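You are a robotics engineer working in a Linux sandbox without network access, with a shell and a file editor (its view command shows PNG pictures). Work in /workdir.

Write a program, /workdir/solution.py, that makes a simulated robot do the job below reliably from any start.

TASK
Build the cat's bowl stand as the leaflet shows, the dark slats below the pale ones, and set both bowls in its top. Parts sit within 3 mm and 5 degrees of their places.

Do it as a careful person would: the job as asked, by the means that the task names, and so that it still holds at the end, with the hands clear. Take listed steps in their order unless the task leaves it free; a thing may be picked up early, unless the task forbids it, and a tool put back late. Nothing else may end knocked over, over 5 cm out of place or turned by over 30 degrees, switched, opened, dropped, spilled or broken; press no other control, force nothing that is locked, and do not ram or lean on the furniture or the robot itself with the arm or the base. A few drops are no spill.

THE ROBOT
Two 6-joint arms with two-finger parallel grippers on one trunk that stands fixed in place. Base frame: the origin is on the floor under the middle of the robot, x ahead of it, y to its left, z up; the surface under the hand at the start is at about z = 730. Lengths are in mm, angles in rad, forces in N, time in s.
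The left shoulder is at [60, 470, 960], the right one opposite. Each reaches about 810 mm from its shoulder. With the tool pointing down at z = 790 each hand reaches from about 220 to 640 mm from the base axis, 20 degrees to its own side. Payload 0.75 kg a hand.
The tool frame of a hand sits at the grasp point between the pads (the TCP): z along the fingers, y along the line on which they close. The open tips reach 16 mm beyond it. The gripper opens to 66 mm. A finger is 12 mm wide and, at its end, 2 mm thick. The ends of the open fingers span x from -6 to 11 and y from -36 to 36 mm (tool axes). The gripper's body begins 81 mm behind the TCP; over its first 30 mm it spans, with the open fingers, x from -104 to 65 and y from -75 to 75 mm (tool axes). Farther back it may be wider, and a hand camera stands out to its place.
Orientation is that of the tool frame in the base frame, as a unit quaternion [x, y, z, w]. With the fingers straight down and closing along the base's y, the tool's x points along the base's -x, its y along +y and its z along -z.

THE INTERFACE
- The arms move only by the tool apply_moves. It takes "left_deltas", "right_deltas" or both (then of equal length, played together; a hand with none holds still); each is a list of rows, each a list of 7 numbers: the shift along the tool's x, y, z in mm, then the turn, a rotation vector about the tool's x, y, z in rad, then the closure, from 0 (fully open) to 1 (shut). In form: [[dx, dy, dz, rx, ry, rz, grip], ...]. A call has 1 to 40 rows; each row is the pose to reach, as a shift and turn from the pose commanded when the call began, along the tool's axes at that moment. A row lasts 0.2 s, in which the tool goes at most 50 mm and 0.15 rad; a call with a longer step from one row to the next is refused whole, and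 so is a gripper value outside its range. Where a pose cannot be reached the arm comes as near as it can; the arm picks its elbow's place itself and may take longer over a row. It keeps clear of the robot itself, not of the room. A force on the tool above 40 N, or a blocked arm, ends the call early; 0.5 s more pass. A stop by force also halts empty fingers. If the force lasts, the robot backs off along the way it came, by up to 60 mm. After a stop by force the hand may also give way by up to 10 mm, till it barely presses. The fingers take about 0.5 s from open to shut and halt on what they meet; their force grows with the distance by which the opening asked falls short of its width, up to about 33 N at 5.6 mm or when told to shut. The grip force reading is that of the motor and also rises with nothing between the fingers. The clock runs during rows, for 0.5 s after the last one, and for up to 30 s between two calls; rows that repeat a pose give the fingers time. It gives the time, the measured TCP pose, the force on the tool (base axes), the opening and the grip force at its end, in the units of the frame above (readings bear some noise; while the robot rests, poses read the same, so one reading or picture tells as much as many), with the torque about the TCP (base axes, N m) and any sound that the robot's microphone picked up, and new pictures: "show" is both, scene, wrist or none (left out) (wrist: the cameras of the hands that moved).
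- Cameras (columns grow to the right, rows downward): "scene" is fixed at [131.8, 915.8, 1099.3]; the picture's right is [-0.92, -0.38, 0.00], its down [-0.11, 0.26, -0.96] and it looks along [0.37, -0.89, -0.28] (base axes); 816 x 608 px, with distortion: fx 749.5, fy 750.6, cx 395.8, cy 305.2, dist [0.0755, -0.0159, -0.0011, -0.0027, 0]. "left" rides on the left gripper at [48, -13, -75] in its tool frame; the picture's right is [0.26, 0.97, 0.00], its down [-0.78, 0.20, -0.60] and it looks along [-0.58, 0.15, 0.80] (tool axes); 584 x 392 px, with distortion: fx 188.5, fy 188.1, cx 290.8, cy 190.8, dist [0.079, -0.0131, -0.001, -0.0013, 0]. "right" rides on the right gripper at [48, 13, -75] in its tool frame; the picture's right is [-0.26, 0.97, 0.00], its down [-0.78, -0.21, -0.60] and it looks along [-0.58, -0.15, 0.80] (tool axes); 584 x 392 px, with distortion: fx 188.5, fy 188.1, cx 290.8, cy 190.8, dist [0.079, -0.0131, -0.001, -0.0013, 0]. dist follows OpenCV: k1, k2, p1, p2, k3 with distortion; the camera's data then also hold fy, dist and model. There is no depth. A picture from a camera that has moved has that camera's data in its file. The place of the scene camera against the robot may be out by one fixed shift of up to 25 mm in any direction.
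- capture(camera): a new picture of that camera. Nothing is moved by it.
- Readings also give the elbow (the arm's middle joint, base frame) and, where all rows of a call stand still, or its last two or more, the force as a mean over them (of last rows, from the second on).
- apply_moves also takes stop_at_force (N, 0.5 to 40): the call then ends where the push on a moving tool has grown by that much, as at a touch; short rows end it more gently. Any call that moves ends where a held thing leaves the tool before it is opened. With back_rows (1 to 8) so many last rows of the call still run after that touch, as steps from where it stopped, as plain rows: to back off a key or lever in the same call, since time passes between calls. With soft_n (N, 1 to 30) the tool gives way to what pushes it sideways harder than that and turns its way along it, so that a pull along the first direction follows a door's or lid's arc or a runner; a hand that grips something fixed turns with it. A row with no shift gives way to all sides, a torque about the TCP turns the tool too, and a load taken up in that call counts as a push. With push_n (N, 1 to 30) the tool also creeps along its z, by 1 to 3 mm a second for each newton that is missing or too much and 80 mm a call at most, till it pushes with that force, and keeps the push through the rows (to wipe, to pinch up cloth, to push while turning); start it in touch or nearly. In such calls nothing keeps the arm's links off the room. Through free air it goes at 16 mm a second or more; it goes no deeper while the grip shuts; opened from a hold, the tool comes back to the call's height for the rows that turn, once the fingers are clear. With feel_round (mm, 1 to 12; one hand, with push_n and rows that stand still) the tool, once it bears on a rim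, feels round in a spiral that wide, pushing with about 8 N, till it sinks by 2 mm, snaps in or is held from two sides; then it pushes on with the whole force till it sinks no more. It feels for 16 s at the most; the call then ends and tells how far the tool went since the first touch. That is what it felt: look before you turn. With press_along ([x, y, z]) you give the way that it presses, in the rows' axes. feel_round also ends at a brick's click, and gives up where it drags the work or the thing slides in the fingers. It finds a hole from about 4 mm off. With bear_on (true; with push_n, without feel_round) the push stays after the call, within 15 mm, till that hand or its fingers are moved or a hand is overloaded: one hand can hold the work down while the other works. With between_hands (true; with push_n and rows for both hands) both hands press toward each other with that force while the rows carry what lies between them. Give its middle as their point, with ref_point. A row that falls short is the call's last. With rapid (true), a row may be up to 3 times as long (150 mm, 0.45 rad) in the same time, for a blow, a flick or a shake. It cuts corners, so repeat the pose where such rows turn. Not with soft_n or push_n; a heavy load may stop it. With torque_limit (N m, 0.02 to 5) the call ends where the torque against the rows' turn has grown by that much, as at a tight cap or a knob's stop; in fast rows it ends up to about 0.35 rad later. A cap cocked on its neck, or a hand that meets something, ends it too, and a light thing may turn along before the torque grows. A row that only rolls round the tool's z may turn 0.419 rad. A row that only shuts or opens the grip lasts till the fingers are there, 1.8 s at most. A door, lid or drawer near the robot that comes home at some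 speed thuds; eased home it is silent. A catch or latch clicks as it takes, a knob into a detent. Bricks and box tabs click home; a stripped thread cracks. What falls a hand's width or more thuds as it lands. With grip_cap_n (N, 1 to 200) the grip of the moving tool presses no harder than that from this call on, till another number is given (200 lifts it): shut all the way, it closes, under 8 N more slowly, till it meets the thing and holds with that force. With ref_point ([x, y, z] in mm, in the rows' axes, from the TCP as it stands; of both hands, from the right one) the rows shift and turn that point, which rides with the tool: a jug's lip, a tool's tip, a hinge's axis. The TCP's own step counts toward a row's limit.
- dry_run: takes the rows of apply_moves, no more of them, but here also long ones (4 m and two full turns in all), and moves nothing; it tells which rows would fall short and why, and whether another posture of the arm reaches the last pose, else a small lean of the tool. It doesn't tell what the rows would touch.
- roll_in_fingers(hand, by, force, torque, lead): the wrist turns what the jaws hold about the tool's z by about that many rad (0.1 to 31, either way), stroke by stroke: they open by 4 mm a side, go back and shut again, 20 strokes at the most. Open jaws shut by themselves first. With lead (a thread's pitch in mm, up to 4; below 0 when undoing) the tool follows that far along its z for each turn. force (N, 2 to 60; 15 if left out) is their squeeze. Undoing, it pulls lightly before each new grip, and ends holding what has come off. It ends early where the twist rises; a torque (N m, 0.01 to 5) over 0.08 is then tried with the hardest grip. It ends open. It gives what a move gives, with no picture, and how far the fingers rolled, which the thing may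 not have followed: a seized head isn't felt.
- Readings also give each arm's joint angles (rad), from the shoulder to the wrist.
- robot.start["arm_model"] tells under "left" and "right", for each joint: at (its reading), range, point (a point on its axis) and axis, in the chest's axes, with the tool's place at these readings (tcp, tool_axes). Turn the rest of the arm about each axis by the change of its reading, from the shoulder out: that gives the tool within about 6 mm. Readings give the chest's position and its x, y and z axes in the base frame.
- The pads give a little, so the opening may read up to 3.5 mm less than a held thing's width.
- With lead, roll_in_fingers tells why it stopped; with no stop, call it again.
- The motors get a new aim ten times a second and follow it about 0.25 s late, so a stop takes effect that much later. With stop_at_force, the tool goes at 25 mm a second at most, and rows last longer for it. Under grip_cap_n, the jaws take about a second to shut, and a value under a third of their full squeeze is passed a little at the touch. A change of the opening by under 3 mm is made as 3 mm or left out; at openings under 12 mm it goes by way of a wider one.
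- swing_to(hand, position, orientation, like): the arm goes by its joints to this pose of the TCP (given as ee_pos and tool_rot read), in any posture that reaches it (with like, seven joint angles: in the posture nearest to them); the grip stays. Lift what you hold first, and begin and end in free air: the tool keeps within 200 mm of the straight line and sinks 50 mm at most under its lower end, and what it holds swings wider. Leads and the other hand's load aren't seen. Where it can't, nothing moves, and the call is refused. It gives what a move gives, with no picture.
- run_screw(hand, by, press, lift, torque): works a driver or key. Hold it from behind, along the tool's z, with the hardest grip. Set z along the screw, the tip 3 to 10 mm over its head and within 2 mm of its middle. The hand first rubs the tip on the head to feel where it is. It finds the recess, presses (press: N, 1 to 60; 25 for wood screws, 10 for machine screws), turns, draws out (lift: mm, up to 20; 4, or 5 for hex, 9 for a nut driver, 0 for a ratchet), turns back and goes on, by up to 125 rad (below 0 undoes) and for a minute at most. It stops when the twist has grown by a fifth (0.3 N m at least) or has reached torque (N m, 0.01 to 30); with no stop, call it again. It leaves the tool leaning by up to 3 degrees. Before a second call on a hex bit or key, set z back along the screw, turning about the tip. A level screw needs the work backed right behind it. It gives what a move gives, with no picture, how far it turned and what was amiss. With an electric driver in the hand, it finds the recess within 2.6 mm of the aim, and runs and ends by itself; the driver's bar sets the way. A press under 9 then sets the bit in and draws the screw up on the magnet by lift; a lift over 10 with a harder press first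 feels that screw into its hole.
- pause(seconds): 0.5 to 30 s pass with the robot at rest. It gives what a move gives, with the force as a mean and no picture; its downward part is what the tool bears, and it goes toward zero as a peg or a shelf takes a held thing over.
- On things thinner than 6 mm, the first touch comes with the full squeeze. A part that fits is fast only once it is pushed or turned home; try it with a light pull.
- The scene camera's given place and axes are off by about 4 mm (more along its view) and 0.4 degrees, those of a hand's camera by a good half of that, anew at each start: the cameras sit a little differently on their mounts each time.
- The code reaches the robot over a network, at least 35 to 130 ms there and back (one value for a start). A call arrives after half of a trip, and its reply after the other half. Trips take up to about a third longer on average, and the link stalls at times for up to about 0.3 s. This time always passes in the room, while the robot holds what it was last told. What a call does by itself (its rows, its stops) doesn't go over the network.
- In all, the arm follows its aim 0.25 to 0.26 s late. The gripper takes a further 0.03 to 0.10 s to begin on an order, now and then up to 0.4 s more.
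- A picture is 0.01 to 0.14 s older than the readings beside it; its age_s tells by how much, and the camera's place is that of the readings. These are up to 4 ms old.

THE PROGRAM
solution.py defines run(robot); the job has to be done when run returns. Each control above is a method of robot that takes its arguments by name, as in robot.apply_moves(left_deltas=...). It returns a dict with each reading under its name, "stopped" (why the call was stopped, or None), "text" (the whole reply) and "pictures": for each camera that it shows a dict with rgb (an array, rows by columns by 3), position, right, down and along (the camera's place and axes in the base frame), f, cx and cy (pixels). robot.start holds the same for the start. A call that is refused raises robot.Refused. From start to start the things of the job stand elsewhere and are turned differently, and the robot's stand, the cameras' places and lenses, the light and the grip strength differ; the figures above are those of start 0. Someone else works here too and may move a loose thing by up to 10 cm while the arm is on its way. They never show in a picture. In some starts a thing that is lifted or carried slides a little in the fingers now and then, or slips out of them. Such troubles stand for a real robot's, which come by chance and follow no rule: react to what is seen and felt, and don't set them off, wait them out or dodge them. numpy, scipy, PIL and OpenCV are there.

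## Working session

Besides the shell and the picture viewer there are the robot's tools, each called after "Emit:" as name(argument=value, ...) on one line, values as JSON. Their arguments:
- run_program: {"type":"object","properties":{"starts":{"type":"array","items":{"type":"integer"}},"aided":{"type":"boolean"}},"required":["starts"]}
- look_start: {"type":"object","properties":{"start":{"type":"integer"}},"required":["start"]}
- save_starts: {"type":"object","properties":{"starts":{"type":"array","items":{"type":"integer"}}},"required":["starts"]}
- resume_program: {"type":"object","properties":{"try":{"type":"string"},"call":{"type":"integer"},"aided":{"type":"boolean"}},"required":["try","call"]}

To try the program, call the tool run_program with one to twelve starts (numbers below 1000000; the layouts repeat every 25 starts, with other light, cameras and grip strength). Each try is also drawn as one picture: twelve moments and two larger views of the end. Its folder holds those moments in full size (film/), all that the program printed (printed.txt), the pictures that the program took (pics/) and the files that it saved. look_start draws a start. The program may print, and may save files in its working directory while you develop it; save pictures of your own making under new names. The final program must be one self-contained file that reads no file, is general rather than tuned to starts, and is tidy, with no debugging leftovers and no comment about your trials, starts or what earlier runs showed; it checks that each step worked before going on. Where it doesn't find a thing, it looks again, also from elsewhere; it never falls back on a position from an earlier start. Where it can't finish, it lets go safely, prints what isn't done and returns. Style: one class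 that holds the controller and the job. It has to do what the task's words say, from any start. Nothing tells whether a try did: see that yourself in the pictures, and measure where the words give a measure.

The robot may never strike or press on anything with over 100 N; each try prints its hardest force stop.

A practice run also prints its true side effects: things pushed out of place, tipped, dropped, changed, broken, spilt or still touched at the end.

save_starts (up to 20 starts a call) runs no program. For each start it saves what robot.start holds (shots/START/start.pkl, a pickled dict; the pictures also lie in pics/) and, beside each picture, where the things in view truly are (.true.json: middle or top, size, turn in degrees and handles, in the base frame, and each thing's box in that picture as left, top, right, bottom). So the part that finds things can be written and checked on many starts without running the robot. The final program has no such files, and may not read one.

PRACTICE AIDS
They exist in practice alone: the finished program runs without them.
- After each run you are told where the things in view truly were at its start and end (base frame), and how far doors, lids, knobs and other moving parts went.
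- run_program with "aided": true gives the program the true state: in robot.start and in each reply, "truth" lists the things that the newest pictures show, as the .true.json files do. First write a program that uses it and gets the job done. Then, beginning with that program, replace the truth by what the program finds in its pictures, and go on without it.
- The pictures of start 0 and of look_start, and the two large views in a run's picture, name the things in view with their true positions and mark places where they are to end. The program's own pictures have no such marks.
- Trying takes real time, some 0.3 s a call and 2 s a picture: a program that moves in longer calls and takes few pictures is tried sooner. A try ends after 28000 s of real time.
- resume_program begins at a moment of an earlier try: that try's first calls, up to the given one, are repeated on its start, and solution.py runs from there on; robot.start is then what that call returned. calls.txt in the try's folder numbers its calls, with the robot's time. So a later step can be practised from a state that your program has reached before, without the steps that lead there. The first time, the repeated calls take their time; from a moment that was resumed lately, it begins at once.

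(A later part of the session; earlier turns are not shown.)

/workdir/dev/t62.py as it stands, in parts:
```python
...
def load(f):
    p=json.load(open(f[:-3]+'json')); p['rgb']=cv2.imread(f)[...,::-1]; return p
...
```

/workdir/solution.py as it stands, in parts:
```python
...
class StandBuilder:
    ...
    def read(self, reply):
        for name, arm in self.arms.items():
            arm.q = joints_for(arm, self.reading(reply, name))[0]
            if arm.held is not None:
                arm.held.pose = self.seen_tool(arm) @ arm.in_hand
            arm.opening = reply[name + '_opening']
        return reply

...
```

Emit:
run_program(starts=[153,154,155,156,157,158,159,160])

```text
start 153: the program ran to its end; ended at 1134 s after 665 calls; force stops 0; side effects: none; picture: runs/028_start153/film.png
truly, at the start (base frame, mm): grooved leg middle [342.0, 157.0, 789.0], turned 169.0 degrees; grooved leg middle [389.0, 239.0, 789.0], turned -46.0 degrees; grooved leg middle [450.0, 212.0, 789.0], turned 5.0 degrees; grooved leg middle [553.0, -316.0, 789.0], turned 91.0 degrees; dark side slat middle [515.0, -138.0, 758.0], turned 0.0 degrees; dark side slat middle [515.0, -206.0, 758.0], turned 0.0 degrees; pale side slat middle [515.0, -172.0, 758.0], turned 0.0 degrees; pale side slat middle [366.0, -131.0, 758.0], turned 90.0 degrees; end panel middle [435.0, 480.0, 774.0], turned 0.0 degrees; end panel middle [575.0, 480.0, 774.0], turned 0.0 degrees; stand top middle [520.0, 360.0, 768.0], turned 0.0 degrees; cat bowl middle [428.0, -395.0, 762.0], turned 69.0 degrees; cat bowl middle [674.0, -305.0, 763.0], turned -124.0 degrees; stand plinth middle [560.0, 62.0, 753.0], turned -90.0 degrees; bowl stand job board middle [595.0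, 62.0, 745.0], turned -90.0 degrees
truly, at the end (base frame, mm): grooved leg middle [620.0, -78.0, 797.0], turned 90.0 degrees; grooved leg middle [500.0, 202.0, 797.0], turned -90.0 degrees; grooved leg middle [620.0, 202.0, 797.0], turned -180.0 degrees; grooved leg middle [500.0, -78.0, 797.0], turned 90.0 degrees; dark side slat middle [500.0, 63.0, 781.0], turned 90.0 degrees; pale side slat middle [500.0, 62.0, 812.0], turned 90.0 degrees; end panel middle [561.0, -77.0, 797.0], turned -180.0 degrees; stand top middle [560.0, 62.0, 837.0], turned 90.0 degrees; cat bowl middle [561.0, -4.0, 828.0], turned 173.0 degrees; cat bowl middle [559.0, 128.0, 828.0], turned -44.0 degrees
Trying anew, as the right hand was stopped: stopped in row 7 (right hand): the held thing left the tool; the commanded pose is now the measured one
Trying anew, as the right hand was stopped: stopped in row 5 (right hand): the held thing left the tool; the commanded pose is now the measured one
The stand is built and both bowls are in it.

start 154: the program ran to its end; ended at 998 s after 603 calls; force stops 0; side effects: none; picture: runs/028_start154/film.png
truly, at the start (base frame, mm): grooved leg middle [349.0, -84.0, 789.0], turned 53.0 degrees; grooved leg middle [471.0, 98.0, 776.0], turned -113.0 degrees; grooved leg middle [384.0, 215.0, 789.0], turned 167.0 degrees; grooved leg middle [353.0, -175.0, 789.0], turned -161.0 degrees; dark side slat middle [515.0, -138.0, 758.0], turned 0.0 degrees; dark side slat middle [515.0, -206.0, 758.0], turned 0.0 degrees; pale side slat middle [515.0, -172.0, 758.0], turned 0.0 degrees; pale side slat middle [515.0, -240.0, 758.0], turned 0.0 degrees; end panel middle [435.0, 480.0, 774.0], turned 0.0 degrees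; end panel middle [575.0, 480.0, 774.0], turned 0.0 degrees; stand top middle [520.0, 360.0, 768.0], turned 0.0 degrees; cat bowl middle [418.0, -386.0, 763.0], turned 129.0 degrees; cat bowl middle [590.0, -323.0, 763.0], turned -90.0 degrees; stand plinth middle [560.0, 62.0, 753.0], turned -90.0 degrees; bowl stand job board middle [595.0, 62.0, 745.0], turned -90.0 degrees; scrap tray middle [612.0, -450.0, 741.0], turned -90.0 degrees
truly, at the end (base frame, mm): grooved leg middle [501.0, -78.0, 797.0], turned 0.0 degrees; grooved leg middle [621.0, -78.0, 797.0], turned 90.0 degrees; grooved leg middle [620.0, 202.0, 797.0], turned -180.0 degrees; grooved leg middle [500.0, 202.0, 797.0], turned -90.0 degrees; dark side slat middle [501.0, 61.0, 781.0], turned 90.0 degrees; pale side slat middle [501.0, 62.0, 812.0], turned 90.0 degrees; end panel middle [560.0, 202.0, 797.0], turned 0.0 degrees; stand top middle [560.0, 62.0, 837.0], turned -90.0 degrees; cat bowl middle [560.0, 129.0, 828.0], turned 51.0 degrees; cat bowl middle [560.0, -4.0, 828.0], turned -107.0 degrees
The stand is built and both bowls are in it.

start 155: the program ran to its end; ended at 956 s after 545 calls; force stops 0; side effects: none; picture: runs/028_start155/film.png
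truly, at the start (base frame, mm): grooved leg middle [366.0, 251.0, 773.0], turned -2.0 degrees; grooved leg middle [311.0, 28.0, 789.0], turned -168.0 degrees; grooved leg middle [320.0, 234.0, 789.0], turned -1.0 degrees; grooved leg middle [395.0, -72.0, 789.0], turned 178.0 degrees; dark side slat middle [465.0, -138.0, 758.0], turned 0.0 degrees; dark side slat middle [465.0, -206.0, 758.0], turned 0.0 degrees; pale side slat middle [465.0, -172.0, 758.0], turned 0.0 degrees; pale side slat middle [287.0, -176.0, 758.0], turned -88.0 degrees; end panel middle [385.0, 480.0, 774.0], turned 0.0 degrees; end panel middle [525.0, 480.0, 774.0], turned 0.0 degrees; stand top middle [470.0, 360.0, 768.0], turned 0.0 degrees; cat bowl middle [387.0, -359.0, 763.0], turned 91.0 degrees; cat bowl middle [540.0, -323.0, 763.0], turned -90.0 degrees; stand plinth middle [510.0, 62.0, 753.0], turned -90.0 degrees; bowl stand job board middle [545.0, 62.0, 745.0], turned -90.0 degrees; bowl stand leaflet middle [716.0, 62.0, 875.0], turned -90.0 degrees
truly, at the end (base frame, mm): grooved leg middle [568.0, -79.0, 797.0], turned 90.0 degrees; grooved leg middle [570.0, 201.0, 797.0], turned 180.0 degrees; grooved leg middle [450.0, 202.0, 797.0], turned -90.0 degrees; grooved leg middle [448.0, -78.0, 797.0], turned 0.0 degrees; dark side slat middle [449.0, 62.0, 781.0], turned 90.0 degrees; pale side slat middle [449.0, 62.0, 812.0], turned 90.0 degrees; end panel middle [509.0, -78.0, 797.0], turned 180.0 degrees; stand top middle [510.0, 61.0, 837.0], turned 90.0 degrees; cat bowl middle [512.0, 127.0, 828.0], turned -14.0 degrees; cat bowl middle [510.0, -4.0, 828.0], turned -105.0 degrees
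The stand is built and both bowls are in it.

start 156: the program ran to its end; ended at 962 s after 575 calls; force stops 0; side effects: none; picture: runs/028_start156/film.png
truly, at the start (base frame, mm): grooved leg middle [350.0, 176.0, 789.0], turned -160.0 degrees; grooved leg middle [449.0, 133.0, 789.0], turned 17.0 degrees; grooved leg middle [348.0, 100.0, 789.0], turned -180.0 degrees; grooved leg middle [441.0, -93.0, 789.0], turned 135.0 degrees; dark side slat middle [515.0, -138.0, 758.0], turned 0.0 degrees; dark side slat middle [515.0, -206.0, 758.0], turned 0.0 degrees; pale side slat middle [515.0, -172.0, 758.0], turned 0.0 degrees; pale side slat middle [515.0, -240.0, 758.0], turned 0.0 degrees; end panel middle [435.0, 480.0, 774.0], turned 0.0 degrees; end panel middle [575.0, 480.0, 774.0], turned 0.0 degrees; stand top middle [520.0, 360.0, 768.0], turned 0.0 degrees; cat bowl middle [440.0, -323.0, 763.0], turned -90.0 degrees; cat bowl middle [590.0, -323.0, 763.0], turned -90.0 degrees; stand plinth middle [560.0, 62.0, 753.0], turned -90.0 degrees; bowl stand job board middle [595.0, 62.0, 745.0], turned -90.0 degrees
truly, at the end (base frame, mm): grooved leg middle [500.0, 202.0, 797.0], turned -90.0 degrees; grooved leg middle [620.0, 202.0, 797.0], turned -180.0 degrees; grooved leg middle [621.0, -78.0, 797.0], turned 90.0 degrees; grooved leg middle [501.0, -78.0, 797.0], turned 0.0 degrees; dark side slat middle [500.0, 61.0, 781.0], turned 90.0 degrees; pale side slat middle [500.0, 62.0, 812.0], turned 90.0 degrees; end panel middle [561.0, -78.0, 797.0], turned 0.0 degrees; stand top middle [560.0, 62.0, 837.0], turned 90.0 degrees; cat bowl middle [560.0, 128.0, 828.0], turned -180.0 degrees; cat bowl middle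 [562.0, -3.0, 828.0], turned -103.0 degrees
The stand is built and both bowls are in it.

start 157: the program ran to its end; ended at 1089 s after 665 calls; force stops 0; side effects: none; picture: runs/028_start157/film.png
truly, at the start (base frame, mm): grooved leg middle [369.0, 122.0, 789.0], turned -60.0 degrees; grooved leg middle [355.0, 71.0, 789.0], turned -40.0 degrees; grooved leg middle [468.0, 94.0, 774.0], turned 180.0 degrees; grooved leg middle [355.0, -32.0, 789.0], turned -43.0 degrees; dark side slat middle [515.0, -138.0, 758.0], turned 0.0 degrees; dark side slat middle [515.0, -206.0, 758.0], turned 0.0 degrees; pale side slat middle [515.0, -172.0, 758.0], turned 0.0 degrees; pale side slat middle [515.0, -240.0, 758.0], turned 0.0 degrees; end panel middle [435.0, 480.0, 774.0], turned 0.0 degrees; end panel middle [575.0, 480.0, 774.0], turned 0.0 degrees; stand top middle [520.0, 360.0, 768.0], turned 0.0 degrees; cat bowl middle [404.0, -366.0, 763.0], turned 21.0 degrees; cat bowl middle [590.0, -323.0, 763.0], turned -90.0 degrees; stand plinth middle [560.0, 62.0, 753.0], turned -90.0 degrees; bowl stand job board middle [595.0, 62.0, 745.0], turned -90.0 degrees; bowl stand leaflet middle [766.0, 62.0, 875.0], turned -90.0 degrees
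truly, at the end (base frame, mm): grooved leg middle [500.0, 202.0, 797.0], turned -91.0 degrees; grooved leg middle [621.0, 201.0, 797.0], turned 180.0 degrees; grooved leg middle [618.0, -79.0, 797.0], turned 89.0 degrees; grooved leg middle [498.0, -78.0, 797.0], turned 0.0 degrees; dark side slat middle [499.0, 62.0, 781.0], turned 90.0 degrees; pale side slat middle [499.0, 62.0, 812.0], turned 89.0 degrees; end panel middle [561.0, 201.0, 797.0], turned -1.0 degrees; stand top middle [559.0, 62.0, 837.0], turned -91.0 degrees; cat bowl middle [559.0, -4.0, 828.0], turned 22.0 degrees; cat bowl middle [559.0, 128.0, 828.0], turned -46.0 degrees
Trying anew, as the near dark slat is out of reach with this grasp
Trying anew, as the bowl is not where it was
The stand is built and both bowls are in it.

start 158: the program ran to its end; ended at 885 s after 549 calls; force stops 0; side effects: none; picture: runs/028_start158/film.png
truly, at the start (base frame, mm): grooved leg middle [378.0, 210.0, 789.0], turned 111.0 degrees; grooved leg middle [353.0, 22.0, 789.0], turned -21.0 degrees; grooved leg middle [453.0, 128.0, 789.0], turned -91.0 degrees; grooved leg middle [345.0, -68.0, 789.0], turned 83.0 degrees; dark side slat middle [515.0, -138.0, 758.0], turned 0.0 degrees; dark side slat middle [515.0, -206.0, 758.0], turned 0.0 degrees; pale side slat middle [515.0, -172.0, 758.0], turned 0.0 degrees; pale side slat middle [515.0, -240.0, 758.0], turned 0.0 degrees; end panel middle [435.0, 480.0, 774.0], turned 0.0 degrees; end panel middle [575.0, 480.0, 774.0], turned 0.0 degrees; stand top middle [520.0, 360.0, 768.0], turned 0.0 degrees; cat bowl middle [440.0, -323.0, 763.0], turned -90.0 degrees; cat bowl middle [590.0, -323.0, 763.0], turned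 -90.0 degrees; stand plinth middle [560.0, 62.0, 753.0], turned -90.0 degrees; bowl stand job board middle [595.0, 62.0, 745.0], turned -90.0 degrees
truly, at the end (base frame, mm): grooved leg middle [500.0, 202.0, 797.0], turned -90.0 degrees; grooved leg middle [501.0, -78.0, 797.0], turned 1.0 degrees; grooved leg middle [620.0, 203.0, 797.0], turned -180.0 degrees; grooved leg middle [621.0, -77.0, 797.0], turned 90.0 degrees; dark side slat middle [501.0, 62.0, 781.0], turned 90.0 degrees; pale side slat middle [500.0, 62.0, 812.0], turned 90.0 degrees; end panel middle [561.0, -77.0, 797.0], turned -180.0 degrees; stand top middle [560.0, 62.0, 837.0], turned 90.0 degrees; cat bowl middle [559.0, 127.0, 828.0], turned -104.0 degrees; cat bowl middle [561.0, -4.0, 828.0], turned -164.0 degrees
The stand is built and both bowls are in it.

start 159: the program ran to its end; ended at 891 s after 526 calls; force stops 0; side effects: none; picture: runs/028_start159/film.png
truly, at the start (base frame, mm): grooved leg middle [421.0, 200.0, 776.0], turned -180.0 degrees; grooved leg middle [308.0, 109.0, 789.0], turned -85.0 degrees; grooved leg middle [309.0, 313.0, 789.0], turned -121.0 degrees; grooved leg middle [295.0, 162.0, 789.0], turned -21.0 degrees; dark side slat middle [465.0, -38.0, 758.0], turned 0.0 degrees; dark side slat middle [465.0, -106.0, 758.0], turned 0.0 degrees; pale side slat middle [465.0, -72.0, 758.0], turned 0.0 degrees; pale side slat middle [465.0, -140.0, 758.0], turned 0.0 degrees; end panel middle [385.0, 580.0, 774.0], turned 0.0 degrees; end panel middle [525.0, 580.0, 774.0], turned 0.0 degrees; stand top middle [470.0, 460.0, 768.0], turned 0.0 degrees; cat bowl middle [406.0, -259.0, 763.0], turned 174.0 degrees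; cat bowl middle [540.0, -223.0, 763.0], turned -90.0 degrees; stand plinth middle [510.0, 162.0, 753.0], turned -90.0 degrees; bowl stand job board middle [545.0, 162.0, 745.0], turned -90.0 degrees; bowl stand leaflet middle [716.0, 162.0, 875.0], turned -90.0 degrees
truly, at the end (base frame, mm): grooved leg middle [570.0, 23.0, 797.0], turned 90.0 degrees; grooved leg middle [450.0, 303.0, 797.0], turned -90.0 degrees; grooved leg middle [450.0, 23.0, 797.0], turned 0.0 degrees; grooved leg middle [570.0, 303.0, 797.0], turned -180.0 degrees; dark side slat middle [450.0, 163.0, 781.0], turned 90.0 degrees; pale side slat middle [450.0, 163.0, 812.0], turned 90.0 degrees; end panel middle [510.0, 23.0, 797.0], turned 180.0 degrees; end panel middle [510.0, 303.0, 797.0], turned 0.0 degrees; stand top middle [510.0, 163.0, 837.0], turned 90.0 degrees; cat bowl middle [510.0, 228.0, 828.0], turned 39.0 degrees; cat bowl middle [509.0, 96.0, 828.0], turned -133.0 degrees
Trying anew, as no bowl is found within reach
The stand is built and both bowls are in it.

start 160: the program ran to its end; ended at 1080 s after 629 calls; force stops 0; side effects: none; picture: runs/028_start160/film.png
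truly, at the start (base frame, mm): grooved leg middle [356.0, 247.0, 789.0], turned -112.0 degrees; grooved leg middle [447.0, 244.0, 789.0], turned 104.0 degrees; grooved leg middle [353.0, -97.0, 789.0], turned 128.0 degrees; grooved leg middle [483.0, 200.0, 779.0], turned 21.0 degrees; dark side slat middle [515.0, -138.0, 758.0], turned 0.0 degrees; dark side slat middle [515.0, -206.0, 758.0], turned 0.0 degrees; pale side slat middle [565.0, -174.0, 758.0], turned -177.0 degrees; pale side slat middle [515.0, -240.0, 758.0], turned 0.0 degrees; end panel middle [435.0, 480.0, 774.0], turned 0.0 degrees; end panel middle [575.0, 480.0, 774.0], turned 0.0 degrees; stand top middle [520.0, 360.0, 768.0], turned 0.0 degrees; cat bowl middle [440.0, -323.0, 763.0], turned -90.0 degrees; cat bowl middle [590.0, -323.0, 763.0], turned -90.0 degrees; stand plinth middle [560.0, 62.0, 753.0], turned -90.0 degrees; bowl stand job board middle [595.0, 62.0, 745.0], turned -90.0 degrees; bowl stand leaflet middle [766.0, 62.0, 875.0], turned -90.0 degrees
truly, at the end (base frame, mm): grooved leg middle [499.0, 202.0, 797.0], turned -90.0 degrees; grooved leg middle [619.0, 202.0, 797.0], turned -180.0 degrees; grooved leg middle [500.0, -78.0, 797.0], turned 0.0 degrees; grooved leg middle [620.0, -78.0, 797.0], turned 90.0 degrees; dark side slat middle [500.0, 62.0, 781.0], turned 90.0 degrees; pale side slat middle [500.0, 61.0, 812.0], turned 90.0 degrees; end panel middle [561.0, -78.0, 797.0], turned -180.0 degrees; end panel middle [559.0, 202.0, 797.0], turned 1.0 degrees; stand top middle [560.0, 62.0, 837.0], turned -90.0 degrees; cat bowl middle [560.0, 126.0, 828.0], turned -119.0 degrees; cat bowl middle [561.0, -4.0, 828.0], turned -120.0 degrees
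The stand is built and both bowls are in it.
```

```bash
cd /workdir; cmp solution.py /tmp/final_v4.py && cmp solution.py runs/028_start160/solution.py && echo same
python - <<'EOF'
import glob,json,cv2,numpy as np
ims=[]
for d in sorted(glob.glob('/workdir/runs/02[78]_start*')):
    s=int(d[-3:]); c={5:(510,62),9:(510,162),22:(510,162),14:(460,162)}.get(s%25,(560,62))
    P=[(int(f.split('/')[-1].split('_')[0]),json.load(open(f)),f) for f in glob.glob(d+'/pics/*.json')]; P.sort(key=lambda x:x[0])
    over=[n for n,p,f in P if f.endswith('left.json') and p['position'][1]>c[1]+225 and p['position'][2]<1000]
    n,p,f=[x for x in P if x[2].endswith('scene.json') and x[0]<=over[-1]+1][-1]
    v=np.array([*c,800])-p['position']; u=p['cx']+p['f']*(v@p['right'])/(v@p['along']); w=p['cy']+p['f']*(v@p['down'])/(v@p['along'])
    im=cv2.resize(cv2.getRectSubPix(cv2.imread(f[:-4]+'png'),(230,170),(float(u),float(w))),(400,296),interpolation=cv2.INTER_CUBIC)
    cv2.putText(im,'%d #%d'%(s,n),(4,20),0,0.7,(0,0,255),2); ims.append(im)
cv2.imwrite('/workdir/v/check.png',np.vstack([np.hstack(ims[k:k+4]) for k in range(0,16,4)]))
EOF
grep -n -i "left the tool\|stopped" runs/027_start146/calls.txt runs/028_start153/calls.txt | cut -c1-200
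```

```text
same
```

View /workdir/v/check.png

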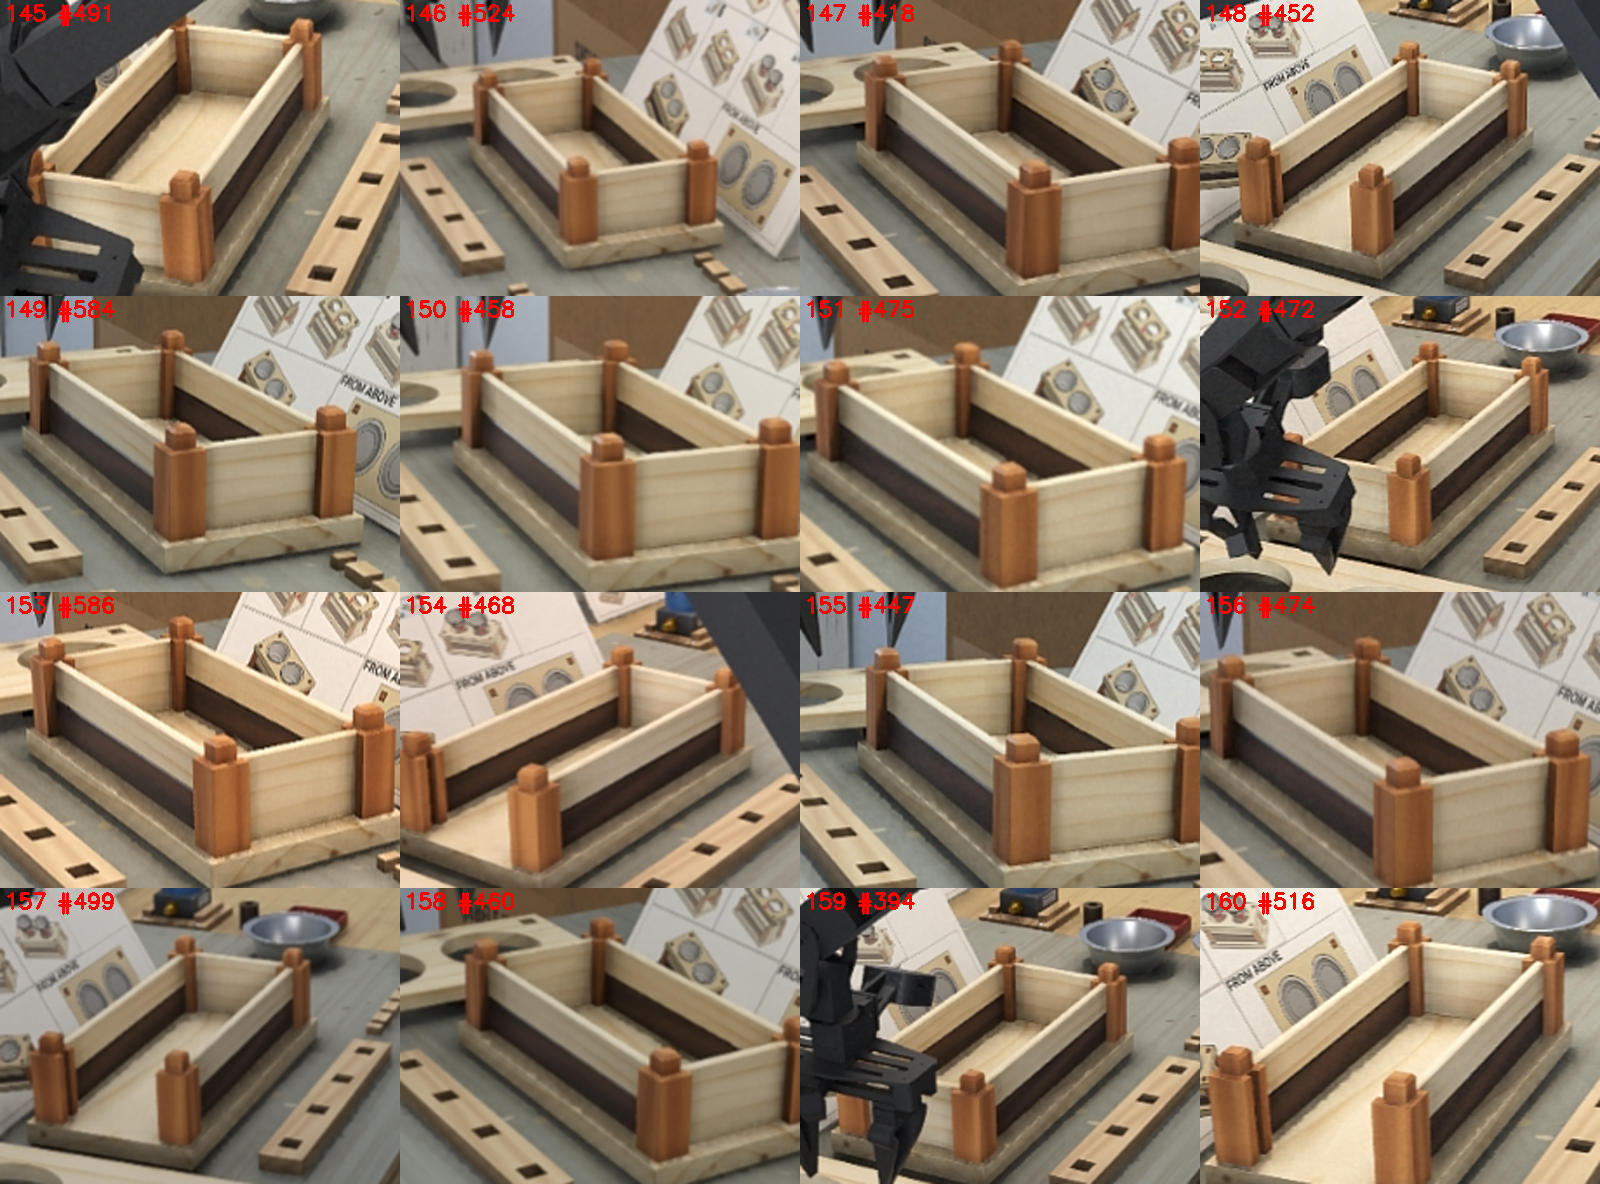

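```bash
cd /workdir; python - <<'EOF'
import ast,re
src=open('solution.py').read(); t=ast.parse(src)
names=[n.name for n in ast.walk(t) if isinstance(n,(ast.FunctionDef,ast.ClassDef))]+[x.id for n in t.body if isinstance(n,ast.Assign) for g in n.targets for x in ast.walk(g) if isinstance(x,ast.Name)]+[a.asname or a.name for n in t.body if isinstance(n,(ast.Import,ast.ImportFrom)) for a in n.names]
print('unused:',[n for n in set(names) if len(re.findall(r'\b%s\b'%n,src))<2 and n not in('run','__init__')])
print('classes:',[n.name for n in t.body if isinstance(n,ast.ClassDef)],'longest line',max(map(len,src.splitlines())))
EOF
grep -n -i "open(\|pickle\|truth\|imwrite\|imread\|trial\|debug\|sleep\|pause" solution.py; grep -n "print(" solution.py; tail -5 solution.py
```

```text
unused: []
classes: ['Trouble', 'StandBuilder'] longest line 120
2169:                print('Trying anew, as', trouble)
2182:                print('Stopped because', trouble)
2184:        print('Not done: ' + ', '.join(undone) if undone else 'The stand is built and both bowls are in it.')
        print('Not done: ' + ', '.join(undone) if undone else 'The stand is built and both bowls are in it.')


def run(robot):
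    StandBuilder(robot).build()
```

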